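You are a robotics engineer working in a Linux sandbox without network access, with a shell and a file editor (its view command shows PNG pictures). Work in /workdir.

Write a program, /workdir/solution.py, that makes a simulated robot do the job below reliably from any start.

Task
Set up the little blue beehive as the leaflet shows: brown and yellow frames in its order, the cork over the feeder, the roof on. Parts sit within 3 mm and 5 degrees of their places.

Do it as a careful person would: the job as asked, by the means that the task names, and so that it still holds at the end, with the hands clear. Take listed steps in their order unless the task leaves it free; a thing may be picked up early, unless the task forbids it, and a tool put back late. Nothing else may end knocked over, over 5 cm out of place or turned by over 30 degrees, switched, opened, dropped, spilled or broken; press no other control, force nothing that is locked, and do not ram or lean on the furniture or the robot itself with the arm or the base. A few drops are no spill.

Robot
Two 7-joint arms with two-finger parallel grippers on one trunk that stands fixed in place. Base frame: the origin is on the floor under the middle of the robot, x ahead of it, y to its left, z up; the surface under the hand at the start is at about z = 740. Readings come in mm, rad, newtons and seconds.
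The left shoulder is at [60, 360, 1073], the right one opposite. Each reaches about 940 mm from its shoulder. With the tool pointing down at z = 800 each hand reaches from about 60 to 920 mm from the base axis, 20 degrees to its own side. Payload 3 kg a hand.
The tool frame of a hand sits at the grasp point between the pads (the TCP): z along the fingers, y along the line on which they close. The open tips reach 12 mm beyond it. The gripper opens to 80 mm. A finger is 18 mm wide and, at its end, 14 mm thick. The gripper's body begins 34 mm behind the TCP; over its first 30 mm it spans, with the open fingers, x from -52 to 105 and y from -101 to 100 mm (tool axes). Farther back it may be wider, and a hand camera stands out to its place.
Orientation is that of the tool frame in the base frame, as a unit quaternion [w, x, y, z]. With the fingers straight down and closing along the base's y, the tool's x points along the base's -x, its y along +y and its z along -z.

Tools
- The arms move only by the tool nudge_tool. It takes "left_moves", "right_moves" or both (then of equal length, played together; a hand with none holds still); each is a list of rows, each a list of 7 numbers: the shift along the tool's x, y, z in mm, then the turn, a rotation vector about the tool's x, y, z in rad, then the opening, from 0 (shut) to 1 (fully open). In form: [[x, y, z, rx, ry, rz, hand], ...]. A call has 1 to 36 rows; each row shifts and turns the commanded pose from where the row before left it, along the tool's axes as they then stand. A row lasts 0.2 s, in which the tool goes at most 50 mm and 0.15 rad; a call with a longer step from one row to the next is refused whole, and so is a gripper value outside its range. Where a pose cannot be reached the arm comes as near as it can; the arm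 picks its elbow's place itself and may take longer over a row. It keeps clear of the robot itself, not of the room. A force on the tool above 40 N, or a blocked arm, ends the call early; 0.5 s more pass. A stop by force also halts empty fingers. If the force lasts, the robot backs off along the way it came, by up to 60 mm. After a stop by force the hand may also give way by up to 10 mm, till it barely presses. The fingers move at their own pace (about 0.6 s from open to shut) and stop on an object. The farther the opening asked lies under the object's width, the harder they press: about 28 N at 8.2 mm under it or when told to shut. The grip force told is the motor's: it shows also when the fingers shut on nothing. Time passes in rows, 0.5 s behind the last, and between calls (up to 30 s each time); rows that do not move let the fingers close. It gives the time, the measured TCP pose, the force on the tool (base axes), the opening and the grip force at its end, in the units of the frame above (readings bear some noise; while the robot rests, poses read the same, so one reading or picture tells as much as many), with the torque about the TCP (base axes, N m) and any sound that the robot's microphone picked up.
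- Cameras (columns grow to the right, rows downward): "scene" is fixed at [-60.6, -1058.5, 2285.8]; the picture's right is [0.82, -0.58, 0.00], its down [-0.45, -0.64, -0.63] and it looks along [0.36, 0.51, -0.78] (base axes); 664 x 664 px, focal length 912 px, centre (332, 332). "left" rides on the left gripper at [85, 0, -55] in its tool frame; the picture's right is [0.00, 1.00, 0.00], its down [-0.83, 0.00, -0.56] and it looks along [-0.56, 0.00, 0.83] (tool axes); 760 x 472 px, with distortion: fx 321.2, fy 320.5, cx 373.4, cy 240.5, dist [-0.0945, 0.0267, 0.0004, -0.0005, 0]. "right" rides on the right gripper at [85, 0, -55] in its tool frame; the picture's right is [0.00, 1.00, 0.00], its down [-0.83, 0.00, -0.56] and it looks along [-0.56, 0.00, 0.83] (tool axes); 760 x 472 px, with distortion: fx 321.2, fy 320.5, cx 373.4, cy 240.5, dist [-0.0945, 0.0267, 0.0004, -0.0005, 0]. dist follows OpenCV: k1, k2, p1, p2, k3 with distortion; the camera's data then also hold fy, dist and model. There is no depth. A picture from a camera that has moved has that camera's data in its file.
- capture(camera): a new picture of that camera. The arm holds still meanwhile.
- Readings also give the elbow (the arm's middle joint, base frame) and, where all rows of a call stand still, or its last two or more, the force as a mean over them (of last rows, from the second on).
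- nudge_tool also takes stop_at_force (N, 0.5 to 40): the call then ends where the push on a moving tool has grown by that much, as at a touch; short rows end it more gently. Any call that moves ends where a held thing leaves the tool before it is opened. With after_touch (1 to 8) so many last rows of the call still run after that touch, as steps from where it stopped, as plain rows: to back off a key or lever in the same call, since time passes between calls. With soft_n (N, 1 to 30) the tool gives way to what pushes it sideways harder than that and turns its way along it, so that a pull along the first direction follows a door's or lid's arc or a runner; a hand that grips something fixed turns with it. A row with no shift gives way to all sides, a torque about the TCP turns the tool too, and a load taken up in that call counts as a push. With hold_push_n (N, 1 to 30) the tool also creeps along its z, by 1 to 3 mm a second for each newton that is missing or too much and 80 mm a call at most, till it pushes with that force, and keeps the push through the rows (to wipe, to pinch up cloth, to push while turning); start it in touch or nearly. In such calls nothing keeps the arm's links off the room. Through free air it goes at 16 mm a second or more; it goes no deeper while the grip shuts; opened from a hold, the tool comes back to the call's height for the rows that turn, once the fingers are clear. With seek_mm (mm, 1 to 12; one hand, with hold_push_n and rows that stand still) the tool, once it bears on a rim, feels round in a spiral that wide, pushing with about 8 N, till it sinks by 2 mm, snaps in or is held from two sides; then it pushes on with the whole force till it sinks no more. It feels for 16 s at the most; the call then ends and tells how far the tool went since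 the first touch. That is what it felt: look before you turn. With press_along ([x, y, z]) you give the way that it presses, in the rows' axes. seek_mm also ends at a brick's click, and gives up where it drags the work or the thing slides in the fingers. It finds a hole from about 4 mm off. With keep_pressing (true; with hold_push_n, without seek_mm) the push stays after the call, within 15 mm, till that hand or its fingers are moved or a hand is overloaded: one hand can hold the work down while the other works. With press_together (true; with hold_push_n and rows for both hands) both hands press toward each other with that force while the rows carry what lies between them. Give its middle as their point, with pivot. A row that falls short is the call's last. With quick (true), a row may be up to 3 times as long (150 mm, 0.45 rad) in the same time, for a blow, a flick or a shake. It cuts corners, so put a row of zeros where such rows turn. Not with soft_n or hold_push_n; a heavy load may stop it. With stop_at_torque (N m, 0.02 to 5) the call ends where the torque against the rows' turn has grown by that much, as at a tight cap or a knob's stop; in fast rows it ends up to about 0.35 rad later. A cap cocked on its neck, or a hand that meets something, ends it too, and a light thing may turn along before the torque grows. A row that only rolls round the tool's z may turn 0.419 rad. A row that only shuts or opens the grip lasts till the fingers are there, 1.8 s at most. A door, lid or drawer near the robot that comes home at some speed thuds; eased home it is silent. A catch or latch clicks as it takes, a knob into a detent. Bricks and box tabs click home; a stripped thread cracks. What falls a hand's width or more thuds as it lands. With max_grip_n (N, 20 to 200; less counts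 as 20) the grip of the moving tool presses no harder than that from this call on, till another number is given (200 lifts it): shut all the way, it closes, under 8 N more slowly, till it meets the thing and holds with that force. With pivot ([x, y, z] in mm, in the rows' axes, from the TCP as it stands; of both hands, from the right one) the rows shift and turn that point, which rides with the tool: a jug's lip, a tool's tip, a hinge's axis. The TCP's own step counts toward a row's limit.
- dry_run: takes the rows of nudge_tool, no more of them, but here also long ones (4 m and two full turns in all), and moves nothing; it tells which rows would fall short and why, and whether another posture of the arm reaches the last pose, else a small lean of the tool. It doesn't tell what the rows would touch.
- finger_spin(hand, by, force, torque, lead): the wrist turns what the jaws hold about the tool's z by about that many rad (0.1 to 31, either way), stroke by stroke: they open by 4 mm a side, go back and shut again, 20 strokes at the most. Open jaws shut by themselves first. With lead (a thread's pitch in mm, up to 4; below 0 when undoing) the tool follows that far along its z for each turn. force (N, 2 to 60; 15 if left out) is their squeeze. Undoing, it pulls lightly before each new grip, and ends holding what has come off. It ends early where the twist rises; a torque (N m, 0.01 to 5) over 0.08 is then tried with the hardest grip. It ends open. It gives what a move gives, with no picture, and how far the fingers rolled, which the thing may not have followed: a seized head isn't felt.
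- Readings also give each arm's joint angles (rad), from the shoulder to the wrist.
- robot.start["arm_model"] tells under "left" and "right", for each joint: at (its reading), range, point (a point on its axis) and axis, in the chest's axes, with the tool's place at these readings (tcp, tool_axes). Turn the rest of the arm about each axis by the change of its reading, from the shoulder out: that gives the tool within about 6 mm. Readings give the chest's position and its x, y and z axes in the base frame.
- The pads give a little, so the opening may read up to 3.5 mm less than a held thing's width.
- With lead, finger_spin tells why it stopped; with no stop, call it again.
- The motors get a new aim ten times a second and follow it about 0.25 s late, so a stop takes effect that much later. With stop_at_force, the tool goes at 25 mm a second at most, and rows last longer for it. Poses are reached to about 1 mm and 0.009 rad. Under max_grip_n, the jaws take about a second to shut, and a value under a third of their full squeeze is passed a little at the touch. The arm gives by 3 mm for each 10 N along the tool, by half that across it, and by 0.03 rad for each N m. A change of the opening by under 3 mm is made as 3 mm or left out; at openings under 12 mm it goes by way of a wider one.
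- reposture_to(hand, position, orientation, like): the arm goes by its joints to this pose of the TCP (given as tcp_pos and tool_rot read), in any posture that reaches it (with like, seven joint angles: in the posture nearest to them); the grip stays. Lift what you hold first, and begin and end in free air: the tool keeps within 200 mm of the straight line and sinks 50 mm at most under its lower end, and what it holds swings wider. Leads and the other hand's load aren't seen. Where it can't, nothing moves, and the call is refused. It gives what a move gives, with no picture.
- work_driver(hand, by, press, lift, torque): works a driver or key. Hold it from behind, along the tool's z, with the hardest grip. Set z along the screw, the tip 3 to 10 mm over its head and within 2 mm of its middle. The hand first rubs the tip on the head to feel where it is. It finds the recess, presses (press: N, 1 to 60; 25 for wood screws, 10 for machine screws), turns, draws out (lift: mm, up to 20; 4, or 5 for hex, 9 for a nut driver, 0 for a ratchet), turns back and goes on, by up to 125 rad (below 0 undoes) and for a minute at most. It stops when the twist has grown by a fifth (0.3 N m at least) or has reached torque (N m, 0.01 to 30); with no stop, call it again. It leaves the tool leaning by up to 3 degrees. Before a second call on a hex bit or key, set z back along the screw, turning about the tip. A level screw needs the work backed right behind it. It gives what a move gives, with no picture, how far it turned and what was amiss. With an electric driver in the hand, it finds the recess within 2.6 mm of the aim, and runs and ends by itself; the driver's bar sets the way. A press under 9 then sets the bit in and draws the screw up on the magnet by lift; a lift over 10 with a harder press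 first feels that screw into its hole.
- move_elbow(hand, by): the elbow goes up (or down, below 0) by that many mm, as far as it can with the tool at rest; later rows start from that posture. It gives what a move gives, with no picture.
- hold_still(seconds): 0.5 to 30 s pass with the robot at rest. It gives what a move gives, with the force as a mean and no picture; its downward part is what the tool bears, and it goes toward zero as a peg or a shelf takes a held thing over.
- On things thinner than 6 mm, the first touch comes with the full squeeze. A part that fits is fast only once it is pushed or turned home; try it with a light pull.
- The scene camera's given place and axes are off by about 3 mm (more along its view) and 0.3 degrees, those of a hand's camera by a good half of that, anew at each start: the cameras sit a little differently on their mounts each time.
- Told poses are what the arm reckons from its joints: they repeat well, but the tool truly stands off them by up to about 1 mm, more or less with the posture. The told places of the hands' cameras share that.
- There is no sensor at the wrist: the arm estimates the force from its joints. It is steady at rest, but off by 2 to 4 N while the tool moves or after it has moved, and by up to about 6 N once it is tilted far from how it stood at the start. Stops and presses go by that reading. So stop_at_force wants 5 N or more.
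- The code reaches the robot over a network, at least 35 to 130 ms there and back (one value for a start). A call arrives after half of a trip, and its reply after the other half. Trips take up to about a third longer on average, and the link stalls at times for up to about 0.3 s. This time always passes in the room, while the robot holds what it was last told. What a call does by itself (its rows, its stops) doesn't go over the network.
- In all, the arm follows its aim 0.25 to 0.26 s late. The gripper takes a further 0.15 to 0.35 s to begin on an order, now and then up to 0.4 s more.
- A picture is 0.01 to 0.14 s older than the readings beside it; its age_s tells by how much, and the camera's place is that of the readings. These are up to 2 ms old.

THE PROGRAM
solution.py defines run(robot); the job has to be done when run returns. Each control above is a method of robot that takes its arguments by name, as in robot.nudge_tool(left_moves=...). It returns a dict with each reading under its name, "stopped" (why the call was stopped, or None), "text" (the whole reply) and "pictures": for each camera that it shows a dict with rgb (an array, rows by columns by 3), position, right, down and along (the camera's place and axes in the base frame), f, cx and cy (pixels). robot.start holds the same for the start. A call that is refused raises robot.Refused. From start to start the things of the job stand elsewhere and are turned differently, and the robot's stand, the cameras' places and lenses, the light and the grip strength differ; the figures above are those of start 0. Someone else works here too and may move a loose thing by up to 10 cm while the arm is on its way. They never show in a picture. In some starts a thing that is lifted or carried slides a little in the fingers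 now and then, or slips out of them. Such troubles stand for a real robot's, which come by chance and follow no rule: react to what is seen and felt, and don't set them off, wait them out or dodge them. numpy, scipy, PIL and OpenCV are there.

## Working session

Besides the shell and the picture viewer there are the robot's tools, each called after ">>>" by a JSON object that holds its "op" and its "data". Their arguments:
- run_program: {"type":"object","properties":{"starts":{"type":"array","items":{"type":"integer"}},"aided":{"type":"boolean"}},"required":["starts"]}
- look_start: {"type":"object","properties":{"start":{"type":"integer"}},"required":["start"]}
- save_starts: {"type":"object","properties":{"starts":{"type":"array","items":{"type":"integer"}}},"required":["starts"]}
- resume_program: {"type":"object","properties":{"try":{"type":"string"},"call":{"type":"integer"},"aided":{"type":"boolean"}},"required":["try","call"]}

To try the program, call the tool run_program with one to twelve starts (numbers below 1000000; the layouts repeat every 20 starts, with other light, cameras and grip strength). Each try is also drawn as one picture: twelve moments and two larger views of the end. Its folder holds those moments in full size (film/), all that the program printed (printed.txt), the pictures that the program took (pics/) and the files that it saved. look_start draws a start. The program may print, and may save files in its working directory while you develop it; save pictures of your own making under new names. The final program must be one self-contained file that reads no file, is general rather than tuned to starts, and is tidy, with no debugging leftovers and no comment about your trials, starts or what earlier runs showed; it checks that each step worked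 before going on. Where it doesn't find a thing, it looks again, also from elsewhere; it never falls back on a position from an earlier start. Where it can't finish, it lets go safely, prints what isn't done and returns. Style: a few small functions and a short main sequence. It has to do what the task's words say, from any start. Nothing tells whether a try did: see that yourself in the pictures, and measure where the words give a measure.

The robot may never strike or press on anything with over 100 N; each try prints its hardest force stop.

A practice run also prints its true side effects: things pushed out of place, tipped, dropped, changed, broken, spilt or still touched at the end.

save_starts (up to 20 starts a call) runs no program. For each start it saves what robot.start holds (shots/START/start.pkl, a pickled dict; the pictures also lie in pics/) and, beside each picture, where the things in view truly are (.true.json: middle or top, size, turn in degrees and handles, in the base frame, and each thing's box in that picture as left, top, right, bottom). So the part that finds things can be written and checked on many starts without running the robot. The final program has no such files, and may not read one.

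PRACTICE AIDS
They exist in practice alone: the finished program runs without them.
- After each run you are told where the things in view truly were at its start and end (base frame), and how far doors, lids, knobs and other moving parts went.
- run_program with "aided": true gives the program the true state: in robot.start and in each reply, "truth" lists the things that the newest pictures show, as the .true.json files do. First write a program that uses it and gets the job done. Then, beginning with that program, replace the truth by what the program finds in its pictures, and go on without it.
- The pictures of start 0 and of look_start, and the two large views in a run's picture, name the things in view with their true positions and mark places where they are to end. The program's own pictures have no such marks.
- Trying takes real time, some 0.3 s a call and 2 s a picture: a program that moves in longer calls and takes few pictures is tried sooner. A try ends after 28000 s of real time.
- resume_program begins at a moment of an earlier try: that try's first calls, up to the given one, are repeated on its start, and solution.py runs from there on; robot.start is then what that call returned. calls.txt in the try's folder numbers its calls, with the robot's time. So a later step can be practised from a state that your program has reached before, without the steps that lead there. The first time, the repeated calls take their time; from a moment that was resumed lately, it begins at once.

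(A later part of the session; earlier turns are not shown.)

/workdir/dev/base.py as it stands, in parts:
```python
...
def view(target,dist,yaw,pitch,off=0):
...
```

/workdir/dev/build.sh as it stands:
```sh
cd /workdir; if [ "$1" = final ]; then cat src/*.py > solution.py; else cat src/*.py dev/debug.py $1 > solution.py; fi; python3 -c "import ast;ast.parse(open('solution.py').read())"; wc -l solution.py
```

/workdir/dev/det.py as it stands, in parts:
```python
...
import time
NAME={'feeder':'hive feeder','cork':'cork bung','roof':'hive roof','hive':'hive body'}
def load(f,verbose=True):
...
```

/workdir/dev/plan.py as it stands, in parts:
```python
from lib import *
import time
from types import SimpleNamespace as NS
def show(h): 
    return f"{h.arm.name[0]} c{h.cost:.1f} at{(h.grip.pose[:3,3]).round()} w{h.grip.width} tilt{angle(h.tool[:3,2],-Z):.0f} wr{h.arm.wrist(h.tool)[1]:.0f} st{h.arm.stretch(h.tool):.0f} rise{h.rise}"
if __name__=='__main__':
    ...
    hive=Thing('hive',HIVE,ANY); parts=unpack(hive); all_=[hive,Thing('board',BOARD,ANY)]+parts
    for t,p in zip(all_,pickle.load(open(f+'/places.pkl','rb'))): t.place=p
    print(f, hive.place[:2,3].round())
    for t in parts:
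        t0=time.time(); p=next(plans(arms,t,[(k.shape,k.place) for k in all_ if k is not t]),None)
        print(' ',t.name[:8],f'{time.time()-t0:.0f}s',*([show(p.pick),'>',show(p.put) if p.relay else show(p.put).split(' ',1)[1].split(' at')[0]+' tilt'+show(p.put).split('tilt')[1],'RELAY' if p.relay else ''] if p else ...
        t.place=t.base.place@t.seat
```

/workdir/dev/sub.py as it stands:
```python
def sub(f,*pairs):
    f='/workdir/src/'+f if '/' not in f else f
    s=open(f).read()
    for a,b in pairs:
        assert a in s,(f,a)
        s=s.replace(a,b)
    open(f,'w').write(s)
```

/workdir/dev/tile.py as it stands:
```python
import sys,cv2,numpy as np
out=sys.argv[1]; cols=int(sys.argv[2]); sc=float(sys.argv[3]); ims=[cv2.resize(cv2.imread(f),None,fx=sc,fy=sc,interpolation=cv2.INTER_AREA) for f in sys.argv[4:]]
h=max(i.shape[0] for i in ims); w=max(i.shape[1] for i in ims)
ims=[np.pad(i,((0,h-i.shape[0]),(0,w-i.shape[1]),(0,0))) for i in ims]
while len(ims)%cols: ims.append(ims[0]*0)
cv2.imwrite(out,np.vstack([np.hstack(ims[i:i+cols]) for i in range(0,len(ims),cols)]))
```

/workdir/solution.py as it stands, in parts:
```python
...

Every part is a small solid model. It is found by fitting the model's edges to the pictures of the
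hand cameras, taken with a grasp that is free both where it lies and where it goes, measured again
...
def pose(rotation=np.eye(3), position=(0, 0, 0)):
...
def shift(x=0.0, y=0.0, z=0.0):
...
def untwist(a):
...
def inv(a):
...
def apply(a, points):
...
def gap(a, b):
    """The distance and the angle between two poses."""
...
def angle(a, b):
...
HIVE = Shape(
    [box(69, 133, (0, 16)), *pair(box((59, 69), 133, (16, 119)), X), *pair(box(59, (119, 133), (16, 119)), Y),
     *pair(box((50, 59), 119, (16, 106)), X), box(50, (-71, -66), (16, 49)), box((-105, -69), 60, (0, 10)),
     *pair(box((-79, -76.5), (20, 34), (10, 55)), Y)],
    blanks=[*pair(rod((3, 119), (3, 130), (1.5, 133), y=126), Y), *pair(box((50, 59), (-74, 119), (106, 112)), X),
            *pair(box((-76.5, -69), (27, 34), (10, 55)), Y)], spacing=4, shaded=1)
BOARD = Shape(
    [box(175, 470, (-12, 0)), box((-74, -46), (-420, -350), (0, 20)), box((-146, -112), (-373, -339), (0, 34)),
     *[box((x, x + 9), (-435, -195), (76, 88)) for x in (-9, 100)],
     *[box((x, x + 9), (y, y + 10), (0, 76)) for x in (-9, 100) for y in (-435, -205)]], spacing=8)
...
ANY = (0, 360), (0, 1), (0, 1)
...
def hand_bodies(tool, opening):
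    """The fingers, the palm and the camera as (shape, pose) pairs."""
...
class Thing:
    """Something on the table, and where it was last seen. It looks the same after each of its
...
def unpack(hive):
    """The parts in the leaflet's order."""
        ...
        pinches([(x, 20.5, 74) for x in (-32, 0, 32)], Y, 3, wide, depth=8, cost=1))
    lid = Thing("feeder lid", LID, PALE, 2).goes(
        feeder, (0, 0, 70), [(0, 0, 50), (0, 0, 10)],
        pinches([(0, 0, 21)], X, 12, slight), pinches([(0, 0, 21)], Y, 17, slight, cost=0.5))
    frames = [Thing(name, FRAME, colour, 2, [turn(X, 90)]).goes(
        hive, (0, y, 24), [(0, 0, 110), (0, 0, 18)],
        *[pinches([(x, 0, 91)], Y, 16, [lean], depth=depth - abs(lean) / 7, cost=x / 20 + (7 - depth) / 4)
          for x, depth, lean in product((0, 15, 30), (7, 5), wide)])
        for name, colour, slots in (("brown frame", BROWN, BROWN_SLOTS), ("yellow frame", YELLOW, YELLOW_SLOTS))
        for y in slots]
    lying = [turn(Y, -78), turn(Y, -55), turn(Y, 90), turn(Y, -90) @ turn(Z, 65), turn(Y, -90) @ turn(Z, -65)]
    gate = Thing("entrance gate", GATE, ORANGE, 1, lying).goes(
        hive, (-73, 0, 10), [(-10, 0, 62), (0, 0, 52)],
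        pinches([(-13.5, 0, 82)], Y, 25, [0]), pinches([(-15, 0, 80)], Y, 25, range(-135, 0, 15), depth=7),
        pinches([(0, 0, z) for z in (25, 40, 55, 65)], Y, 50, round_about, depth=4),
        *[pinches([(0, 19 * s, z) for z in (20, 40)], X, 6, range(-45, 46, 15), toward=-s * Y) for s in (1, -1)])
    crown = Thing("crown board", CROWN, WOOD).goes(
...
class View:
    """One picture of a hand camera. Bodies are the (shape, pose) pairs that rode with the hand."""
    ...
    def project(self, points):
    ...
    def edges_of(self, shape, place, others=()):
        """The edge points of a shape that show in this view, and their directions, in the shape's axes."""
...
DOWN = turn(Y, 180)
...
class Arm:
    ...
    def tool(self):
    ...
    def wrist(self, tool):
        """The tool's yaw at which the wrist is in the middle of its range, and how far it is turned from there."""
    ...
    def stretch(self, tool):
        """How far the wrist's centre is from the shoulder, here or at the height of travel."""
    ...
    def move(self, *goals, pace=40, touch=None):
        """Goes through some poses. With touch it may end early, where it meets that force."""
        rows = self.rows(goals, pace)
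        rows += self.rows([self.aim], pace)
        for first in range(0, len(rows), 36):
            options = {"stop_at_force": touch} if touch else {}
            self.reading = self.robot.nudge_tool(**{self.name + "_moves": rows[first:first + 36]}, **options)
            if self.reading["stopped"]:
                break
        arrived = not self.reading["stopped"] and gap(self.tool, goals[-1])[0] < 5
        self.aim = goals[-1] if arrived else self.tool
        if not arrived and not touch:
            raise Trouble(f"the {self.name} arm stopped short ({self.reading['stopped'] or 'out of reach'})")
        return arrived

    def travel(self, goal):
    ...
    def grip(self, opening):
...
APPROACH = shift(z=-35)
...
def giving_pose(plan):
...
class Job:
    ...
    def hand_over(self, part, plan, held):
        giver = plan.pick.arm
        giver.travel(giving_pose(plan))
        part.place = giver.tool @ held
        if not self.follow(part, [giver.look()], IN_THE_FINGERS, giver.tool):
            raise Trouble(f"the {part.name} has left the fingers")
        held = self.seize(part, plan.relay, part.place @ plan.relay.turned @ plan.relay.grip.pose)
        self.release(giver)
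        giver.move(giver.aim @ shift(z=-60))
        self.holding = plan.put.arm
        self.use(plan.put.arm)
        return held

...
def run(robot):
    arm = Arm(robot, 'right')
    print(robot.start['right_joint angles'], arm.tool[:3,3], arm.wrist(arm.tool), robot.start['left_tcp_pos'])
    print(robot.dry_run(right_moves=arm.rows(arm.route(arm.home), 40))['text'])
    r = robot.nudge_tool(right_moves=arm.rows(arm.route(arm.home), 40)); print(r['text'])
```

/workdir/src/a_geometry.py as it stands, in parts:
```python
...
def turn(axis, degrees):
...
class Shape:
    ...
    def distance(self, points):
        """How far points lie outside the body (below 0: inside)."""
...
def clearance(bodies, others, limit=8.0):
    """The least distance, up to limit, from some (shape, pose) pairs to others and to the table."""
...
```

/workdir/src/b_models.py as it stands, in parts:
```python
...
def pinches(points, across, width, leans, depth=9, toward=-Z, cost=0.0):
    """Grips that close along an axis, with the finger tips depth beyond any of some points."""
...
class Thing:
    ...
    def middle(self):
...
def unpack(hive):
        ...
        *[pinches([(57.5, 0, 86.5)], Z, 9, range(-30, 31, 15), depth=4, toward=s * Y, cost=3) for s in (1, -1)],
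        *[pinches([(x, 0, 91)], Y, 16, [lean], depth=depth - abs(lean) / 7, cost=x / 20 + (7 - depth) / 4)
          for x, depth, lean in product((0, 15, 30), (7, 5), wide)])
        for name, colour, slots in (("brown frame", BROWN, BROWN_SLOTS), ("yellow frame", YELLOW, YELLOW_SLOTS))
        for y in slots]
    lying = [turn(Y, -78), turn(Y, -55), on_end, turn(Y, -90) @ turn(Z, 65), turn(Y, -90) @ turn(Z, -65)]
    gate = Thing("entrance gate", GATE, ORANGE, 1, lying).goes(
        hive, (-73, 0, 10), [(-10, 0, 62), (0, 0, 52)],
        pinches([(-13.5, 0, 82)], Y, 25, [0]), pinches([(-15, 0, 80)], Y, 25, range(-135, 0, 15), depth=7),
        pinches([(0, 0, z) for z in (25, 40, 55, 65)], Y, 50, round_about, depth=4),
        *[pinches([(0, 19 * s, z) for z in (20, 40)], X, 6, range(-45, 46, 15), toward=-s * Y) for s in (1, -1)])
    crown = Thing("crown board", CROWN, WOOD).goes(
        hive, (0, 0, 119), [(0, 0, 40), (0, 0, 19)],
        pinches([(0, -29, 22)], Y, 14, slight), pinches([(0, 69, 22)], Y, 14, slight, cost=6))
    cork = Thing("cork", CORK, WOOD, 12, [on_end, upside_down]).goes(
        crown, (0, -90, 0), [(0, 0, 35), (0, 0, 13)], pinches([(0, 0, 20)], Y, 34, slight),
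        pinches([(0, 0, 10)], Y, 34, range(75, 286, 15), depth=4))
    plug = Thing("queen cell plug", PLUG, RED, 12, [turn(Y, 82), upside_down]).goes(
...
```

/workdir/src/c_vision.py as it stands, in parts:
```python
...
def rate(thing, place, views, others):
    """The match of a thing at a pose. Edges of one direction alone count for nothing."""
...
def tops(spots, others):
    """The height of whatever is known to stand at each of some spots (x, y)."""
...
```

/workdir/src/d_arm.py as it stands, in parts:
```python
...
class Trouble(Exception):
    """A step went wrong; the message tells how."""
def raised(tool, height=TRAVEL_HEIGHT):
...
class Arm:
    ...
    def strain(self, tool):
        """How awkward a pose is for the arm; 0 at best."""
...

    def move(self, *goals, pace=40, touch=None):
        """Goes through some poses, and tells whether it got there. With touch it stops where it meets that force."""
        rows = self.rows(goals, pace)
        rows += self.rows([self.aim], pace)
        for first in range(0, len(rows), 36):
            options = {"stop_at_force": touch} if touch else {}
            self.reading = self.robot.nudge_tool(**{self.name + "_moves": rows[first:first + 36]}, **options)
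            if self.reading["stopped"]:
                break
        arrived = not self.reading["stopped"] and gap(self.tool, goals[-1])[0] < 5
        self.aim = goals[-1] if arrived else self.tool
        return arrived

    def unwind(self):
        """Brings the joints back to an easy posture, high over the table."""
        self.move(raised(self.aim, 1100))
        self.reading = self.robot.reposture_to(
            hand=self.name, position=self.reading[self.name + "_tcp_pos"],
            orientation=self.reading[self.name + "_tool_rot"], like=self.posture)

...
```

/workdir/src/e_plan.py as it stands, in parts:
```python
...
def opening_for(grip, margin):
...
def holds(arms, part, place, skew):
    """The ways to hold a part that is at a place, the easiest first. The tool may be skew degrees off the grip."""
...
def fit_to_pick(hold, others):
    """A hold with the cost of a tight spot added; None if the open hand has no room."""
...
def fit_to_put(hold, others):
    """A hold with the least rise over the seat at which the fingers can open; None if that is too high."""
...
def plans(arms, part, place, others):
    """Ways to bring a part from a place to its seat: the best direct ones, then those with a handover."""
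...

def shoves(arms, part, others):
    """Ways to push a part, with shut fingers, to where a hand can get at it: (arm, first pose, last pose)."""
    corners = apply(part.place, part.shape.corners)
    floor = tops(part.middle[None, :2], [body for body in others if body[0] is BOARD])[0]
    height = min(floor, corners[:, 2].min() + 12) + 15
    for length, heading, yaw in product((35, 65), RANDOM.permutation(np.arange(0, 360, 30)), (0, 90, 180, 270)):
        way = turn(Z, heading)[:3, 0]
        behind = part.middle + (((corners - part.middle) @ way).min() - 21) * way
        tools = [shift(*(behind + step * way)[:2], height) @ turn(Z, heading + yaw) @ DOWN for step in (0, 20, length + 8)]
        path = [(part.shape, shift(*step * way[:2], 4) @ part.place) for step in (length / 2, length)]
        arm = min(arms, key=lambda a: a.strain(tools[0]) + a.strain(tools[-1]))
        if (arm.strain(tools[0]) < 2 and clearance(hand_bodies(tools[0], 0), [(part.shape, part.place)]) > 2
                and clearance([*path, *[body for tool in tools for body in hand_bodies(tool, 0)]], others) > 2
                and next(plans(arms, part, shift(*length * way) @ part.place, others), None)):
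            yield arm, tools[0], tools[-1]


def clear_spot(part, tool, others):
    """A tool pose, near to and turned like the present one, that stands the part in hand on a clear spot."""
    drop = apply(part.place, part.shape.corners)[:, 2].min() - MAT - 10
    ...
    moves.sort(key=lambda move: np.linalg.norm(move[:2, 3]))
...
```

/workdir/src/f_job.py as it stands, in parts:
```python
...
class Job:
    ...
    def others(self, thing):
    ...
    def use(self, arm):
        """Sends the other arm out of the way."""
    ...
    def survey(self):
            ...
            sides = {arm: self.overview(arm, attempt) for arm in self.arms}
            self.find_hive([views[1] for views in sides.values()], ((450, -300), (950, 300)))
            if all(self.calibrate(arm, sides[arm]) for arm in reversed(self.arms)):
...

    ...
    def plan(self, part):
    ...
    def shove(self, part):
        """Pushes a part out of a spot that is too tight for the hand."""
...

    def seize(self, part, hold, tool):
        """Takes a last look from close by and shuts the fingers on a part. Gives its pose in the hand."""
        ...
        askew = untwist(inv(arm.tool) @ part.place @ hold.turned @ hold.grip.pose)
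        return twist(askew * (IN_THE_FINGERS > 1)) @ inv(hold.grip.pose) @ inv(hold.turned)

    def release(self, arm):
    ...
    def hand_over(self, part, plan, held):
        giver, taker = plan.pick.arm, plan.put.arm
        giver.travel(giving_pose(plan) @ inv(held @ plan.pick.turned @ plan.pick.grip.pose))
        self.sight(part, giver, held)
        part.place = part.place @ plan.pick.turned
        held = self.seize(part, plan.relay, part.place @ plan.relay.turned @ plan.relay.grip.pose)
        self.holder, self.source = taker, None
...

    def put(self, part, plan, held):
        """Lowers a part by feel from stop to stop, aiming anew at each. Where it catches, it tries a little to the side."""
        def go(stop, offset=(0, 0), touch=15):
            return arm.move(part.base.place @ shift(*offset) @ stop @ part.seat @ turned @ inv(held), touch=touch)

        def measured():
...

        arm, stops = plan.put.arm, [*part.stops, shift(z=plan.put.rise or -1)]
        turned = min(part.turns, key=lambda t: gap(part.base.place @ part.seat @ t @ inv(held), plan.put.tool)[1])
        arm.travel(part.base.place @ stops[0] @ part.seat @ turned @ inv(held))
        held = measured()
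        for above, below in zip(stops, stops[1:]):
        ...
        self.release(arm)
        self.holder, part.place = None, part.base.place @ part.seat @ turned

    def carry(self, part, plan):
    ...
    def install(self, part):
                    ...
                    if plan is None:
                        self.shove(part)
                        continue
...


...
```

```bash
cd /workdir/dev; python3 - <<'E'
from sub import sub
sub('f_job.py',
(" @ inv(hold.grip.pose) @ inv(hold.turned)\n"," @ inv(hold.grip.pose)\n"),
("giver.travel(giving_pose(plan) @ inv(held @ plan.pick.turned @ plan.pick.grip.pose))","giver.travel(giving_pose(plan))"),
("        part.place = part.place @ plan.pick.turned\n",""),
("""            return arm.move(part.base.place @ shift(*offset) @ stop @ part.seat @ turned @ inv(held), touch=touch)
""","""            return arm.move(part.base.place @ shift(*offset) @ stop @ seat @ inv(held), touch=touch)
"""),
("""        arm, stops = plan.put.arm, [*part.stops, shift(z=plan.put.rise or -1)]
        turned = min(part.turns, key=lambda t: gap(part.base.place @ part.seat @ t @ inv(held), plan.put.tool)[1])
        arm.travel(part.base.place @ stops[0] @ part.seat @ turned @ inv(held))
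""","""        arm, seat, stops = plan.put.arm, part.seat @ plan.put.turned, [*part.stops, shift(z=plan.put.rise or -1)]
        arm.travel(part.base.place @ stops[0] @ seat @ inv(held))
"""),
("None, part.base.place @ part.seat @ turned\n","None, part.base.place @ seat\n"))
E
cat > debug.py <<'E'


# ---- development logging
import pickle, time, traceback
np.set_printoptions(suppress=True, precision=1, linewidth=200)
_LOG = open('log.txt', 'w'); _TRUTH = []; _T0 = time.time(); _N = [0]; _STATE = {}
_NAME = {'feeder': 'hive feeder', 'cork': 'cork bung', 'roof': 'hive roof', 'hive': 'hive body', 'brown frame': 'brown comb frame', 'yellow frame': 'yellow foundation frame', 'board': 'hive parts board'}
def _log(*a): print(f'{time.time()-_T0:4.0f}s #{_N[0]}', *a, file=_LOG, flush=True)
def _err(t):
    c = [t.middle - x['centre'] for x in _TRUTH if x['name'] == _NAME.get(t.name, t.name) and 'centre' in x]
    return 'err ' + str(min(c, key=np.linalg.norm).round(1)) if c else ''
def _shot(view, items, label):
    px = [view.project(apply(p, view.edges_of(t.shape, p, _STATE['job'].others(t))[0])) for t, p in items]
    im = np.ascontiguousarray((255 * (np.clip(view.rgb, 0, 255) / 255) ** .8).astype(np.uint8)[:, :, ::-1])
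    for q, col in zip(px, ((255, 0, 255), (0, 255, 0), (255, 255, 0))):
        for a in q: cv2.circle(im, tuple(np.int32(a * 16)), 12, col, -1, cv2.LINE_AA, 4)
    cv2.putText(im, f'{view.n} {label}', (5, 22), 0, .7, (0, 255, 255), 2)
    cv2.imwrite(f'v{view.n:03d}.jpg', im)
class _Robot:
    def __init__(s, r): s.r = r; s.start = r.start; s.Refused = r.Refused; s.pics = 0
    def __getattr__(s, k):
        def f(**kw):
            out = getattr(s.r, k)(**kw); _N[0] += 1
            if k == 'capture': _TRUTH[:] = out.get('truth', []); s.pics += 1; _STATE['pic'] = out['pictures'][kw['camera']]
            if k == 'nudge_tool' and out['stopped']: _log('   STOP', out['stopped'].replace('the force on the tool changed by as much as was asked', 'touch').split(';')[0], kw.get('stop_at_force'))
            if k == 'nudge_tool' and 'short' in out['text']: _log('   SHORT', [l for l in out['text'].split('\n') if 'short' in l])
            if k == 'nudge_tool' and 'sound' in out['text']: _log('   SOUND', [l for l in out['text'].split('\n') if 'sound' in l])
            if k == 'dry_run' and 'short' in out['text']: _log('   dry', out['text'][:150])
            if k == 'reposture_to': _log('   REPOSTURE', out[kw['hand'] + '_joint angles'])
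            return out
        return f
def _wrap(cls, name, after=None, before=None):
    f = getattr(cls, name)
    def g(s, *a, **k):
        if before: before(s, *a, **k)
        try: r = f(s, *a, **k)
        except Trouble as e:
            if not hasattr(e, 'told'): _log('TROUBLE in', name, str(e)[:110]); e.told = 1
            raise
        if after: after(s, r, *a, **k)
        return r
    setattr(cls, name, g)
def _all(j): return (j.hive, j.board, *j.parts)
def _look(s, v):
    v.n = s.robot.pics; _STATE['views'] = (_STATE.get('views', []) + [v])[-2:]
    job = _STATE['job']; pic = dict(_STATE['pic']); pic['rgb'] = cv2.imencode('.png', pic['rgb'])[1]
    pickle.dump(dict(pic=pic, mount=s.mount, tool=s.tool, width=s.width, call=_N[0], truth=list(_TRUTH), arm=s.name, joints=s.reading[s.name + '_joint angles'], places=[t.place for t in _all(job)]), open(f'v{v.n:03d}.pkl', 'wb'))
_wrap(Arm, 'look', _look)
_wrap(Arm, 'unwind', before=lambda s: _log('   UNWIND', s.name, s.reading[s.name + '_joint angles'], s.tool[:3, 3]))
def _q(s, t, views): m = rate(t, t.place, views, s.others(t)); return f'q{m.quality:.2f}/{m.shown:.0f}'
def _pre(s, t, *a, **k): _STATE['before'] = t.middle
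def _follow(s, r, t, views, *a):
    if t.name != 'hive' or not r or np.linalg.norm(t.middle - _STATE['before']) > 1.5: _log(f'   v{views[-1].n} follow', t.name, '' if r else 'FALSE', _q(s, t, views), 'moved', t.middle - _STATE['before'], _err(t))
    if (t.name != 'hive' and not t.fitted) or not r:
        for v in views: _shot(v, [(t, t.place), (s.hive, s.hive.place)], 'follow ' + t.name)
_wrap(Job, 'follow', _follow, _pre)
def _locate(tag):
    def f(s, r, t):
        vs = _STATE['views']; e = untwist(off_seat(t)); _log(f'v{vs[-1].n} {tag}', t.name, '' if r is None else r, _q(s, t, vs), t.middle, 'tilt', round(angle(t.place[:3, 2], Z)), _err(t), e if np.linalg.norm(e[:3]) < 40 else '')
        for v in vs: _shot(v, [(t, t.place), (s.hive, s.hive.place)], tag + ' ' + t.name)
    return f
_wrap(Job, 'locate', _locate('LOCATE')); _wrap(Job, 'sits', _locate('SITS'))
def _dump(s, name): pickle.dump(dict(call=_N[0], places=[t.place for t in _all(s)], fitted=[t.fitted for t in _all(s)], mounts=[a.mount for a in s.arms], postures=[a.posture for a in s.arms]), open(name, 'wb'))
def _survey(s, r):
    _log('SURVEY', s.hive.place[:3, 3], s.board.place[:3, 3], [untwist(a.mount) for a in s.arms])
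    pickle.dump([t.place for t in _all(s)], open('places.pkl', 'wb')); _STATE['surveyed'] = 1
_wrap(Job, 'survey', _survey)
_wrap(Job, 'install', before=lambda s, t: _dump(s, f'state{s.parts.index(t)}.pkl'))
_wrap(Job, 'find', lambda s, r, t, v, **k: _log('FIND', t.name, t.middle, round(angle(t.place[:3, 2], Z))) if 'surveyed' in _STATE else 0)
_wrap(Job, 'find_hive', lambda s, r, *a: _log('FIND hive', s.hive.place[:3, 3]) if 'surveyed' in _STATE else 0)
def _show(h): return f"{h.arm.name[0]} c{h.cost:.1f} at{(h.grip.pose[:3,3]).round()} w{h.grip.width} tilt{angle(h.tool[:3,2],-Z):.0f} wr{h.arm.wrist(h.tool)[1]:.0f} st{h.arm.stretch(h.tool):.0f} rise{h.rise}"
_wrap(Job, 'plan', lambda s, p, t: _log('  PLAN', _show(p.pick), '>', _show(p.put), 'RELAY' if p.relay else '') if p else _log('  NO PLAN'))
_wrap(Job, 'shove', lambda s, r, t: _log('  SHOVED', t.middle))
_wrap(Job, 'seize', lambda s, r, t, h, *a: _log('  SEIZED width', h.arm.width, 'q3', h.arm.reading[h.arm.name + '_joint angles'][:3]))
_off_seat = off_seat
def off_seat(part, rise=None):
    e = _off_seat(part, rise or 0)
    if rise is not None:
        a = _STATE['job'].holder; top = apply(e, part.shape.bounds[-1] * Z)[0] - part.shape.bounds[-1] * Z
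        _log(f'     at{rise:.0f}', untwist(e), 'top', top[:2], 'high', round((apply(e, part.shape.bounds) - part.shape.bounds)[:, 2].max(), 1), 'F', a.reading[a.name + '_ft_force'])
    return e
for _n in ('put', 'carry', 'let_go'): _wrap(Job, _n)
_init = Job.__init__
def _job(s, r): _init(s, r); _STATE['job'] = s
Job.__init__ = _job
_run = run
def run(robot):
    try: _run(_Robot(robot))
    except Exception: _log(traceback.format_exc()); raise
    _log('END', sum(p.fitted for p in _STATE['job'].parts))
E
cat > resume.py <<'E'
"usage: resume.py RUN K  -> builds solution.py that goes on at part K; prints the call to resume at"
import sys,pickle,os,base64
raw=open(f'/workdir/runs/{sys.argv[1]}/state{sys.argv[2]}.pkl','rb').read(); d=pickle.loads(raw)
open('/tmp/resume_extra.py','w').write(f'''
import base64
_SAVED = pickle.loads(base64.b64decode({base64.b64encode(raw)!r}))
def _restore(s):
    for t, p, f in zip(_all(s), _SAVED['places'], _SAVED['fitted']): t.place, t.fitted = p, f
    for a, m, q in zip(s.arms, _SAVED['mounts'], _SAVED['postures']): a.mount, a.posture, a.opening = m, q, a.width
    _N[0] = _SAVED['call']; _STATE['surveyed'] = 1
Job.survey = _restore
_install = Job.install
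Job.install = lambda s, p: None if p.fitted else _install(s, p)
''')
os.system('sh /workdir/dev/build.sh /tmp/resume_extra.py'); print('call',d['call'])
E
cat > st.py <<'E'
from lib import *
import pickle,glob
def load(run,n):
    d=pickle.load(open(f'/workdir/runs/{run}/v{n:03d}.pkl','rb'))
    if d['pic']['rgb'].ndim<3: d['pic']['rgb']=cv2.imdecode(d['pic']['rgb'],1)
    global _P
    try: _P
    except NameError:
        hive=Thing('hive',HIVE,ANY); _P=(hive,Thing('board',BOARD,ANY),unpack(hive))
    hive,board,parts=_P
    for t,p in zip((hive,board,*parts),d['places']): t.place=p
    v=View(d['pic'],d['mount'],hand_bodies(d['tool'],d['width'])[:3]); v.d=d
    return v,hive,board,parts
def oth(t,hive,board,parts): return [(x.shape,x.place) for x in (hive,board,*parts) if x is not t and x.place is not None]
E
cat > vpng.py <<'E'
"vpng.py RUN cols scale n n n... -> /tmp/t.jpg (overlay if there is one, raw with suffix r)"
import sys,pickle,cv2,os
fs=[]
for n in sys.argv[4:]:
    raw=n.endswith('r'); n=int(n.rstrip('r')); f=f'/workdir/runs/{sys.argv[1]}/v{n:03d}'
    if raw or not os.path.exists(f+'.jpg'):
        im=pickle.load(open(f+'.pkl','rb'))['pic']['rgb']; im=cv2.imdecode(im,1) if im.ndim<3 else im
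        im=im[:,:,::-1].copy(); cv2.putText(im,str(n),(5,22),0,.7,(0,255,255),2); cv2.imwrite(f'/tmp/r{n}.png',im); fs.append(f'/tmp/r{n}.png')
    else: fs.append(f+'.jpg')
os.system(f'python3 /workdir/dev/tile.py /tmp/t.jpg {sys.argv[2]} {sys.argv[3]} '+' '.join(fs))
E
sed -i 's/plans(arms,t,\[/plans(arms,t,t.place,[/' plan.py
python3 - <<'E'
import re
s=open('/workdir/dev/plan.py').read()
s=s.replace("        t.place=t.base.place@t.seat","        if not p: t0=time.time(); sh=next(shoves(arms,t,[(k.shape,k.place) for k in all_ if k is not t]),None); print('   shove',t.middle,sh and (sh[0].name,sh[1][:3,3],sh[2][:3,3]),round(time.time()-t0))\n        t.place=t.base.place@t.seat")
open('/workdir/dev/plan.py','w').write(s)
E
export OMP_NUM_THREADS=1; (python3 plan.py ../runs/006_start0 | grep -v frame > /tmp/p0.txt &  python3 plan.py ../runs/007_start15 > /tmp/p1.txt; wait); cat /tmp/p0.txt /tmp/p1.txt; df -h /workdir | tail -1
```

```text
../runs/006_start0 [705. -91.]
  feeder 1s r c0.3 at[30. 20. 74.] w3 tilt8 wr-62 st401 rise0 > c0.1 tilt0 wr-61 st630 rise0 
  feeder l 2s r c0.4 at[ 0.  0. 24.] w12 tilt16 wr-39 st413 rise0 > c0.0 tilt0 wr30 st597 rise0 
  brown fr 2s r c1.1 at[ 0.  0. 96.] w16 tilt0 wr-49 st663 rise0 > c0.3 tilt0 wr-73 st656 rise0 
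  brown fr 2s r c1.1 at[ 0.  0. 96.] w16 tilt0 wr-46 st661 rise0 > c0.2 tilt0 wr-68 st630 rise0 
  brown fr 3s r c1.1 at[ 0.  0. 96.] w16 tilt0 wr-43 st661 rise0 > c2.7 tilt0 wr-66 st618 rise8 
  yellow f 4s r c2.3 at[15.  0. 98.] w16 tilt0 wr-40 st649 rise0 > c4.5 tilt0 wr-76 st658 rise9 
  yellow f 2s r c1.1 at[ 0.  0. 96.] w16 tilt0 wr-37 st668 rise0 > c2.8 tilt0 wr-71 st642 rise8 
  yellow f 3s r c0.1 at[ 0.  0. 96.] w16 tilt0 wr-34 st675 rise0 > c2.7 tilt0 wr-64 st608 rise8 
  entrance 2s NONE
   shove [ 683.88 -442.78  773.09] None 0
  crown bo 0s l c1.2 at[ -1. -29.  25.] w14 tilt10 wr-95 st480 rise0 > c2.1 tilt10 wr81 st699 rise0 
  cork 1s r c0.0 at[ 0.  0. 23.] w34 tilt2 wr-12 st407 rise0 > c0.3 tilt0 wr-1 st598 rise0 
  queen ce 1s r c0.0 at[ 0.  0. 45.] w26 tilt1 wr-4 st438 rise0 > c0.3 tilt0 wr-10 st636 rise0 
  roof 0s l c2.1 at[ 0. -1. 59.] w20 tilt10 wr-36 st704 rise0 > c1.1 tilt10 wr-10 st691 rise0 
../runs/007_start15 [705. 111.]
  feeder 3s r c0.4 at[-30.  20.  74.] w3 tilt1 wr-78 st528 rise0 > c0.4 tilt0 wr-78 st659 rise0 
  feeder l 2s l c0.3 at[ 0.  0. 24.] w12 tilt12 wr-52 st612 rise0 > c0.0 tilt0 wr-17 st658 rise0 
  brown fr 2s r c3.0 at[ 4.  0. 99.] w16 tilt28 wr-64 st609 rise0 > c3.0 tilt28 wr-85 st689 rise0 
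  brown fr 2s r c1.8 at[ 2.  0. 98.] w16 tilt14 wr-61 st641 rise0 > c1.5 tilt14 wr-82 st685 rise0 
  brown fr 2s r c1.8 at[ 2.  0. 98.] w16 tilt14 wr-59 st630 rise0 > c3.5 tilt14 wr-80 st667 rise8 
  yellow f 1s r c4.2 at[ 20.   0. 101.] w16 tilt28 wr-56 st559 rise0 > c7.9 tilt28 wr-87 st700 rise9 
  yellow f 2s r c2.2 at[ 3.  0. 98.] w16 tilt21 wr-53 st590 rise0 > c4.6 tilt21 wr-83 st686 rise8 
  yellow f 2s r c0.3 at[-1.  0. 97.] w16 tilt7 wr-49 st636 rise0 > c3.4 tilt7 wr-78 st671 rise9 
  entrance 2s NONE
   shove [ 680.42 -136.03  756.13] None 1
  crown bo 0s l c0.0 at[  0. -29.  25.] w14 tilt0 wr-15 st443 rise0 > c0.2 tilt0 wr68 st630 rise0 
  cork 1s r c0.2 at[ 0.  0. 23.] w34 tilt4 wr-36 st407 rise0 > c0.4 tilt0 wr14 st676 rise0 
  queen ce 1s r c0.9 at[ 1.  0. 45.] w26 tilt18 wr14 st458 rise0 > c1.7 tilt20 wr-22 st670 rise1 
  roof 0s l c1.6 at[ 0.  0. 59.] w20 tilt0 wr-50 st702 rise0 > c0.0 tilt0 wr-24 st620 rise0 
/dev/vda        252G  2.3G   79G   3% /
```

```bash
cd /workdir/dev; cat > t2.py <<'E'
from lib import *
from types import SimpleNamespace as NS
robot=NS(start=pickle.load(open('/workdir/shots/0/start.pkl','rb'))); arms=[Arm(robot,n) for n in ('left','right')]
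hive=Thing('hive',HIVE,ANY); parts=unpack(hive); all_=[hive,Thing('board',BOARD,ANY)]+parts
for f in ('006_start0','007_start15'):
    for t,p in zip(all_,pickle.load(open('../runs/'+f+'/places.pkl','rb'))): t.place=p
    for t in parts[:8]: t.place=t.base.place@t.seat
    part=parts[8]; others=[(k.shape,k.place) for k in all_ if k is not part]
    print(f,part.place[:3],part.middle-all_[1].place[:3,3],[(t.name,t.middle-all_[1].place[:3,3]) for t in parts[10:12]])
    corners = apply(part.place, part.shape.corners)
    floor = tops(part.middle[None, :2], [body for body in others if body[0] is BOARD])[0]
    height = min(floor, corners[:, 2].min() + 12) + 15; print(floor,corners[:,2].min(),height)
    length=35
    for heading in range(0,360,30):
      r=[]
      for yaw in (0,90,180,270):
        way = turn(Z, heading)[:3, 0]
        behind = part.middle + (((corners - part.middle) @ way).min() - 21) * way
        tools = [shift(*(behind + step * way)[:2], height) @ turn(Z, heading + yaw) @ DOWN for step in (0, 20, length + 8)]
        path = [(part.shape, shift(*step * way[:2], 4) @ part.place) for step in (length / 2, length)]
        r.append((round(arms[1].strain(tools[0]),1),round(clearance([body for tool in tools for body in hand_bodies(tool, 0)], others))))
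      print(heading,round(clearance(path,others)),np.array(r).tolist(),bool(next(plans(arms, part, shift(*length * way) @ part.place, others), None)))
E
OMP_NUM_THREADS=1 python3 t2.py
```

```text
006_start0 [[  -0.17   -0.96    0.2   673.1 ]
 [   0.58   -0.26   -0.77 -402.51]
 [   0.79   -0.01    0.61  751.89]] [ -61.31 -352.1    21.07] [('cork', array([-212.32, -329.97,   -1.6 ])), ('queen cell plug', array([-194.04, -400.12,   10.13]))]
772.3198700200168 749.5439218337843 776.5439218337843
0 1 [[0.0, -13.0], [0.1, -23.0], [4.2, -15.0], [2.6, -23.0]] False
30 1 [[0.0, -9.0], [0.5, -23.0], [9.5, -12.0], [0.8, -23.0]] False
60 1 [[0.0, -23.0], [1.9, -15.0], [5.3, -23.0], [0.1, -8.0]] False
90 1 [[0.1, -24.0], [4.8, -8.0], [2.2, -24.0], [0.0, -8.0]] False
120 1 [[0.6, -24.0], [9.8, -22.0], [0.7, -24.0], [0.0, -22.0]] False
150 -2 [[1.7, -23.0], [5.8, -23.0], [0.2, -23.0], [0.0, -23.0]] False
180 -10 [[4.1, -22.0], [2.7, -23.0], [0.0, -22.0], [0.1, -23.0]] False
210 -10 [[8.3, -24.0], [1.0, -23.0], [0.0, -24.0], [0.4, -23.0]] False
240 -4 [[7.1, -24.0], [0.3, -24.0], [0.0, -24.0], [1.3, -24.0]] False
270 -2 [[3.2, -24.0], [0.0, -2.0], [0.0, -24.0], [3.4, -2.0]] False
300 -2 [[1.1, -22.0], [0.0, -4.0], [0.4, -22.0], [7.8, -16.0]] False
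330 -5 [[0.2, -3.0], [0.0, -19.0], [1.5, -15.0], [6.6, -19.0]] False
007_start15 [[   0.09    0.93   -0.36  697.92]
 [  -0.26    0.37    0.89 -179.15]
 [   0.96    0.01    0.28  751.43]] [ -64.55 -246.86    4.1 ] [('cork', array([-207.76, -389.17,   -2.15])), ('queen cell plug', array([-123.94, -422.85,   22.14]))]
752.1840518457344 748.6347252173322 767.1840518457344
0 1 [[0.2, 3.0], [0.0, -26.0], [1.6, -14.0], [6.0, -26.0]] False
30 1 [[0.0, -6.0], [0.1, -26.0], [4.5, -14.0], [2.4, -26.0]] False
60 1 [[0.0, -22.0], [0.6, -14.0], [10.4, -22.0], [0.7, -3.0]] False
90 1 [[0.0, -25.0], [2.2, -7.0], [4.9, -25.0], [0.1, 2.0]] False
120 1 [[0.1, -26.0], [5.2, -26.0], [2.0, -26.0], [0.0, -26.0]] False
150 1 [[0.6, -25.0], [10.4, -26.0], [0.7, -25.0], [0.0, -26.0]] False
180 1 [[1.9, -24.0], [5.5, -26.0], [0.2, -24.0], [0.0, -26.0]] False
210 1 [[4.4, -26.0], [2.5, -26.0], [0.0, -26.0], [0.1, -26.0]] False
240 1 [[8.7, -26.0], [0.9, -22.0], [0.0, -26.0], [0.4, -22.0]] False
270 1 [[6.6, -25.0], [0.2, -26.0], [0.0, -25.0], [1.4, -26.0]] False
300 1 [[2.9, -18.0], [0.0, -12.0], [0.1, -18.0], [3.8, -12.0]] False
330 1 [[1.0, -13.0], [0.0, -16.0], [0.4, -15.0], [8.4, -16.0]] False
```

```bash
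cd /workdir/dev; python3 - <<'E'
from sub import sub
s=open('/workdir/src/e_plan.py').read()
a=s.index('def shoves'); b=s.index('def clear_spot')
s=s[:a]+'''def drags(arms, part, others):
    """Ways to slide a flat part, under shut finger tips, to where a hand can get at it: (arm, tool pose, shift)."""
    sky = part.middle + np.outer(np.arange(60), Z)
    top = sky[part.shape.distance(apply(inv(part.place), sky)).argmin():][0]
    top = sky[np.flatnonzero(part.shape.distance(apply(inv(part.place), sky)) < 3).max(initial=0)]
    for length, heading in product((45, 70, 100), range(180, 540, 30)):
        way = length * turn(Z, heading)[:3, 0]
        if (clearance([(part.shape, shift(*way[:2] * share, 6) @ part.place) for share in (0.5, 1)], others) < 1
                or not next(plans(arms, part, shift(*way) @ part.place, others), None)):
            continue
        for arm, yaw, lean in product(arms, range(0, 360, 15), (0, 12)):
            tool = shift(*top) @ turn(Z, yaw) @ turn(Y, -lean) @ DOWN @ shift(z=-12)
            bodies = [body for share in (0, 0.5, 1) for body in hand_bodies(shift(*way * share) @ tool, 0)]
            if arm.strain(tool) < 2 and clearance(bodies, others) > 2:
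                yield arm, tool, way


'''.replace("    top = sky[part.shape.distance(apply(inv(part.place), sky)).argmin():][0]\n","")+s[b:]
open('/workdir/src/e_plan.py','w').write(s)
s=open('/workdir/src/f_job.py').read()
a=s.index('    def shove'); b=s.index('    def seize')
s=s[:a]+'''    def drag(self, part):
        """Slides a part out of a spot that is too tight for the open hand."""
        for arm, tool, way in drags(self.arms, part, self.others(part)):
            self.use(arm).grip(0)
            arm.travel(shift(z=15) @ tool)
            arm.move(shift(z=-15) @ tool, touch=6)
            arm.move(shift(*way) @ arm.aim, pace=8, press=5)
            part.place = shift(*way) @ part.place
            return arm.move(raised(arm.aim))
        raise Trouble(f"no hand can get at the {part.name}")

'''+s[b:]
s=s.replace("self.shove(part)","self.drag(part)")
open('/workdir/src/f_job.py','w').write(s)
sub('d_arm.py',
('''    def move(self, *goals, pace=40, touch=None):
        """Goes through some poses, and tells whether it got there. With touch it stops where it meets that force."""''',
'''    def move(self, *goals, pace=40, touch=None, press=None):
        """Goes through some poses, and tells whether it got there. With touch it stops where it meets
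        that force; with press it keeps pushing along the fingers with that force."""
        options = {name: force for name, force in (("stop_at_force", touch), ("hold_push_n", press)) if force}'''),
('''            options = {"stop_at_force": touch} if touch else {}\n''',''))
sub('b_models.py',("(25, 40, 55, 65)","(25, 40, 55, 65, 75, 84)"),("pinches([(-13.5, 0, 82)], Y, 25, [0])","pinches([(x, 0, 82) for x in (-14, -17)], Y, 25, [0])"))
sub('/workdir/dev/debug.py',("'shove'","'drag'"),("SHOVED","DRAGGED"))
sub('/workdir/dev/plan.py',("shoves(","drags("),("sh[2][:3,3]","sh[2]"),("        t0=time.time(); p=next","        if os.environ.get('ONLY') and parts.index(t)!=int(os.environ['ONLY']): t.place=t.base.place@t.seat; continue\n        t0=time.time(); p=next"),("import time","import time,os"))
E
export OMP_NUM_THREADS=1 ONLY=8; (python3 plan.py ../runs/006* ../runs/007_start1[06] > /tmp/p0.txt &  python3 plan.py ../runs/007_start{15,3,6,9} ../runs/009_start7 > /tmp/p1.txt; wait); cat /tmp/p0.txt /tmp/p1.txt
```

```text
../runs/006_start0 [705. -91.]
  entrance 3s NONE
   shove [ 683.88 -442.78  773.09] ('right', array([ 683.88, -442.78,  802.09]), array([-38.97,  22.5 ,   0.  ])) 18
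../runs/006_start14 [705.  61.]
  entrance 2s NONE
   shove [ 630.21 -426.71  756.56] ('right', array([ 630.21, -426.71,  792.56]), array([-86.6, -50. ,   0. ])) 41
../runs/007_start10 [754. -40.]
  entrance 4s l c2.5 at[ 8.  0. 57.] w50 tilt11 wr65 st664 rise0 > r c0.3 at[-14.   0.  85.] w25 tilt0 wr-73 st614 rise0 RELAY
../runs/007_start16 [655.  10.]
  entrance 4s r c4.2 at[ 8.  0. 63.] w50 tilt21 wr12 st432 rise0 > l c0.4 at[-17.   0.  85.] w25 tilt0 wr80 st545 rise0 RELAY
../runs/007_start15 [705. 111.]
  entrance 4s NONE
   shove [ 680.42 -136.03  756.13] ('left', array([ 677.93, -136.03,  781.87]), array([-45.,   0.,   0.])) 4
../runs/007_start3 [655.  10.]
  entrance 4s l c1.3 at[ 8.  0. 55.] w50 tilt16 wr-20 st681 rise0 > r c0.4 at[-14.   0.  85.] w25 tilt0 wr-81 st558 rise0 RELAY
../runs/007_start6 [706. -41.]
  entrance 4s NONE
   shove [ 696.38 -343.22  762.93] None 55
../runs/007_start9 [654.  59.]
  entrance 4s r c1.9 at[ 8.  0. 57.] w50 tilt11 wr-63 st380 rise0 > l c0.3 at[-14.   0.  85.] w25 tilt0 wr75 st521 rise0 RELAY
../runs/009_start7 [655. 110.]
  entrance 3s NONE
   shove [ 780.86 -111.87  750.04] None 0
```

```bash
cd /workdir/dev; cat > t2.py <<'E'
from lib import *
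from types import SimpleNamespace as NS
from plan import show
robot=NS(start=pickle.load(open('/workdir/shots/0/start.pkl','rb'))); arms=[Arm(robot,n) for n in ('left','right')]
hive=Thing('hive',HIVE,ANY); parts=unpack(hive); all_=[hive,Thing('board',BOARD,ANY)]+parts
for f in sys.argv[1:]:
    for t,p in zip(all_,pickle.load(open('../runs/'+f+'/places.pkl','rb'))): t.place=p
    for t in parts[:8]: t.place=t.base.place@t.seat
    part=parts[8]; others=[(k.shape,k.place) for k in all_ if k is not part]
    print(f,hive.place[:2,3],'X',part.place[:3,0],'Y',part.place[:3,1],'Z',part.place[:3,2],part.middle-all_[1].place[:3,3])
    picks, puts = holds(arms, part, part.place, 14), holds(arms, part, part.base.place @ part.seat, 0)
    fp=[h for h in (fit_to_pick(h,others) for h in picks) if h]; fq=[h for h in (fit_to_put(h,others) for h in puts) if h]
    print(len(picks),len(fp),len(puts),len(fq))
    for h in fp[:3]: print('  pick',show(h),h.grip.pose[:3,2])
    for a in arms:
      for h in [h for h in fq if h.arm is a][:2]: print('  put',show(h),h.grip.pose[:3,2])
E
OMP_NUM_THREADS=1 python3 t2.py 006_start0 006_start14 007_start6; python3 - <<'E'
import json,glob
for s in range(20):
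    T={t['name']:t for f in glob.glob(f'/workdir/shots/{s}/pics/*.true.json') for t in (lambda j: j if isinstance(j,list) else j['things'])(json.load(open(f))) if 'centre' in t}
    h=T['hive body']['centre']; g=T.get('entrance gate')
    print(s,[h[0]+18,h[1]],g and ([round(g['centre'][0]-h[0]-58),round(g['centre'][1]-h[1]),g['centre'][2]],{k:v for k,v in g.items() if k in('tilt','turn','yaw')}))
E
```

```text
006_start0 [705.19 -90.52] X [-0.17  0.58  0.79] Y [-0.96 -0.26 -0.01] Z [ 0.2  -0.77  0.61] [ -61.31 -352.1    21.07]
92 0 124 20
  put l c0.5 at[-14.   0.  85.] w25 tilt0 wr84 st644 rise0 [ 0.  0. -1.]
  put l c0.5 at[-17.   0.  85.] w25 tilt0 wr84 st642 rise0 [ 0.  0. -1.]
  put r c0.3 at[-14.   0.  85.] w25 tilt0 wr-71 st550 rise0 [ 0.  0. -1.]
  put r c0.3 at[-17.   0.  85.] w25 tilt0 wr-71 st547 rise0 [ 0.  0. -1.]
006_start14 [704.74  60.8 ] X [-0.32 -0.75  0.58] Y [-0.23 -0.53 -0.81] Z [ 0.92 -0.39 -0.01] [-114.53 -487.41    4.55]
36 0 124 20
  put l c0.3 at[-14.   0.  85.] w25 tilt0 wr73 st562 rise0 [ 0.  0. -1.]
  put l c0.3 at[-17.   0.  85.] w25 tilt0 wr73 st560 rise0 [ 0.  0. -1.]
  put r c0.5 at[-14.   0.  85.] w25 tilt0 wr-82 st626 rise0 [ 0.  0. -1.]
  put r c0.5 at[-17.   0.  85.] w25 tilt0 wr-82 st624 rise0 [ 0.  0. -1.]
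007_start6 [705.64 -40.54] X [-0.01 -0.   -1.  ] Y [-0.44  0.9   0.  ] Z [ 0.9   0.44 -0.01] [ -49.26 -302.69   10.91]
88 0 124 20
  put l c0.4 at[-14.   0.  85.] w25 tilt0 wr81 st616 rise0 [ 0.  0. -1.]
  put l c0.4 at[-17.   0.  85.] w25 tilt0 wr81 st613 rise0 [ 0.  0. -1.]
  put r c0.3 at[-14.   0.  85.] w25 tilt0 wr-75 st573 rise0 [ 0.  0. -1.]
  put r c0.3 at[-17.   0.  85.] w25 tilt0 wr-75 st570 rise0 [ 0.  0. -1.]
0 [705.0, -90.0] ([-62, -352, 773.0], {'yaw': 15.0, 'tilt': 54})
1 [655.0, 10.0] ([-81, -205, 757.0], {'yaw': 13.0, 'tilt': 75})
2 [755.0, 10.0] ([-243, -237, 745.0], {'yaw': -133.0, 'tilt': 75})
3 [655.0, 10.0] ([-225, -316, 745.0], {'yaw': -34.0, 'tilt': 75})
4 [705.0, 60.0] ([-160, -521, 745.0], {'yaw': 13.0, 'tilt': 75})
5 [655.0, 10.0] ([-103, -463, 753.0], {'yaw': -174.0, 'tilt': 65})
6 [705.0, -40.0] ([-50, -303, 763.0], {'yaw': -63.0, 'tilt': 90})
7 [655.0, 110.0] ([-71, -385, 797.0], {'yaw': -90.0, 'tilt': 4})
8 [755.0, 10.0] ([-151, -443, 757.0], {'yaw': 27.0, 'tilt': 75})
9 [655.0, 60.0] ([-179, -268, 753.0], {'yaw': 90.0, 'tilt': 65})
10 [755.0, -40.0] ([-182, -141, 753.0], {'yaw': 66.0, 'tilt': 65})
11 [655.0, -40.0] ([-71, -385, 797.0], {'yaw': -90.0, 'tilt': 4})
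12 [755.0, 10.0] ([-247, -467, 745.0], {'yaw': -77.0, 'tilt': 75})
13 [705.0, 110.0] ([-116, -458, 757.0], {'yaw': -71.0, 'tilt': 75})
14 [705.0, 60.0] ([-115, -487, 757.0], {'yaw': 67.0, 'tilt': 90})
15 [705.0, 110.0] ([-64, -247, 757.0], {'yaw': -158.0, 'tilt': 75})
16 [655.0, 10.0] ([-178, -446, 750.0], {'yaw': -43.0, 'tilt': 86})
17 [705.0, 10.0] ([-224, -469, 745.0], {'yaw': -74.0, 'tilt': 75})
18 [705.0, -90.0] ([-192, -229, 750.0], {'yaw': -173.0, 'tilt': 86})
19 [655.0, 10.0] ([-216, -243, 749.0], {'yaw': 90.0, 'tilt': 70})
```

```bash
cd /workdir/dev; cat > t3.py <<'E'
from lib import *
from types import SimpleNamespace as NS
from plan import show
robot=NS(start=pickle.load(open('/workdir/shots/0/start.pkl','rb'))); arms=[Arm(robot,n) for n in ('left','right')]
hive=Thing('hive',HIVE,ANY); parts=unpack(hive); all_=[hive,Thing('board',BOARD,ANY)]+parts
for f in sys.argv[1:]:
    for t,p in zip(all_,pickle.load(open('../runs/'+f+'/places.pkl','rb'))): t.place=p
    for t in parts[:8]: t.place=t.base.place@t.seat
    part=parts[8]; others=[(k.shape,k.place) for k in all_ if k is not part]
    picks=holds(arms, part, part.place, 14); R=[]
    for h in picks:
        o=opening_for(h.grip,4.5); B=hand_bodies(h.tool,o)+hand_bodies(h.tool@APPROACH,o)
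        R.append((clearance(B,others),h,[round(clearance([b],others)) for b in B]))
    print(f)
    for c,h,r in sorted(R,key=lambda r:-r[0])[:5]: print(round(c,1),show(h),h.grip.pose[:3,2],r)
E
OMP_NUM_THREADS=1 python3 t3.py 006_start0 006_start14 007_start6 007_start15; python3 - <<'E'
import pickle,cv2,numpy as np
ims=[]
for f in ('006_start0','006_start14','007_start6','007_start15'):
    S=pickle.load(open(f'/workdir/runs/{f}/shots.pkl','rb')); s=[s for s in S if s['tag']=='entrance gate'][0]; ims.append(s['rgb'][:,:,::-1])
cv2.imwrite('/tmp/t.jpg',cv2.resize(np.vstack([np.hstack(ims[:2]),np.hstack(ims[2:])]),None,fx=.85,fy=.85))
E
```

```text
006_start0
-4.6 r c2.9 at[ 8.  0. 86.] w50 tilt22 wr-110 st532 rise0 [-0.97  0.   -0.26] [-5, 8, -2, 8, 4, 8, 8, 8]
-4.6 r c1.6 at[ 8.  0. 86.] w50 tilt22 wr70 st532 rise0 [-0.97  0.   -0.26] [8, -5, -3, 8, 8, 4, 8, 8]
-5.9 r c2.2 at[ 7.  0. 88.] w50 tilt7 wr-110 st554 rise0 [-0.87  0.   -0.5 ] [-6, 8, 4, 8, 2, 8, 8, 8]
-5.9 r c0.9 at[ 7.  0. 88.] w50 tilt7 wr70 st554 rise0 [-0.87  0.   -0.5 ] [8, -6, 4, 8, 8, 2, 8, 8]
-6.0 r c0.9 at[ 7.  0. 79.] w50 tilt7 wr69 st551 rise0 [-0.87  0.   -0.5 ] [8, -6, -2, 8, 8, 4, 8, 8]
006_start14
-6.8 r c2.2 at[  0. -22.  20.] w6 tilt36 wr-63 st530 rise0 [0. 1. 0.] [5, 8, -7, 8, 8, 8, 4, 8]
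-6.8 r c3.9 at[  0. -22.  20.] w6 tilt36 wr117 st530 rise0 [0. 1. 0.] [8, 5, -7, 8, 8, 8, 4, 8]
-8.6 r c2.7 at[  0. -22.  39.] w6 tilt38 wr-57 st496 rise0 [0.   0.97 0.26] [3, 8, -9, 8, 8, 8, 2, 8]
-8.6 r c4.9 at[  0. -22.  39.] w6 tilt38 wr123 st496 rise0 [0.   0.97 0.26] [8, 3, -9, 8, 8, 8, 2, 8]
-12.6 r c2.9 at[  0. -22.  41.] w6 tilt38 wr-67 st602 rise0 [ 0.    0.97 -0.26] [4, 8, -13, 8, 8, 8, -4, 8]
007_start6
-5.4 r c8.6 at[-7.  0. 36.] w50 tilt29 wr160 st488 rise0 [0.87 0.   0.5 ] [-5, -5, -4, -2, 4, 8, 8, 8]
-5.8 r c8.4 at[-7.  0. 61.] w50 tilt29 wr159 st509 rise0 [0.87 0.   0.5 ] [-6, -5, -6, -6, 8, 8, 1, 8]
-6.0 r c10.1 at[-6.  0. 78.] w50 tilt44 wr159 st512 rise0 [0.71 0.   0.71] [-6, -6, -5, -3, 8, 8, 3, 8]
-6.0 r c10.1 at[-6.  0. 69.] w50 tilt44 wr159 st505 rise0 [0.71 0.   0.71] [-6, -6, -3, -3, 8, 8, 0, 8]
-6.2 r c8.5 at[-7.  0. 51.] w50 tilt29 wr160 st500 rise0 [0.87 0.   0.5 ] [-6, -5, 0, -6, 5, 8, 8, 8]
007_start15
-5.0 r c0.9 at[ 7.  0. 88.] w50 tilt14 wr44 st587 rise0 [-0.87  0.   -0.5 ] [8, 8, -5, 8, 8, 8, 0, 8]
-5.0 l c8.5 at[ 7.  0. 88.] w50 tilt14 wr-166 st644 rise0 [-0.87  0.   -0.5 ] [8, 8, -5, 8, 8, 8, 0, 8]
-8.4 l c0.9 at[ 7.  0. 88.] w50 tilt14 wr14 st644 rise0 [-0.87  0.   -0.5 ] [8, 8, -5, -8, 8, 8, 0, -7]
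-8.4 r c4.3 at[ 7.  0. 88.] w50 tilt14 wr-136 st587 rise0 [-0.87  0.   -0.5 ] [8, 8, -5, -8, 8, 8, 0, -7]
-8.9 r c0.9 at[ 7.  0. 79.] w50 tilt14 wr45 st586 rise0 [-0.87  0.   -0.5 ] [8, 8, -9, 8, 8, 8, 5, 8]
```

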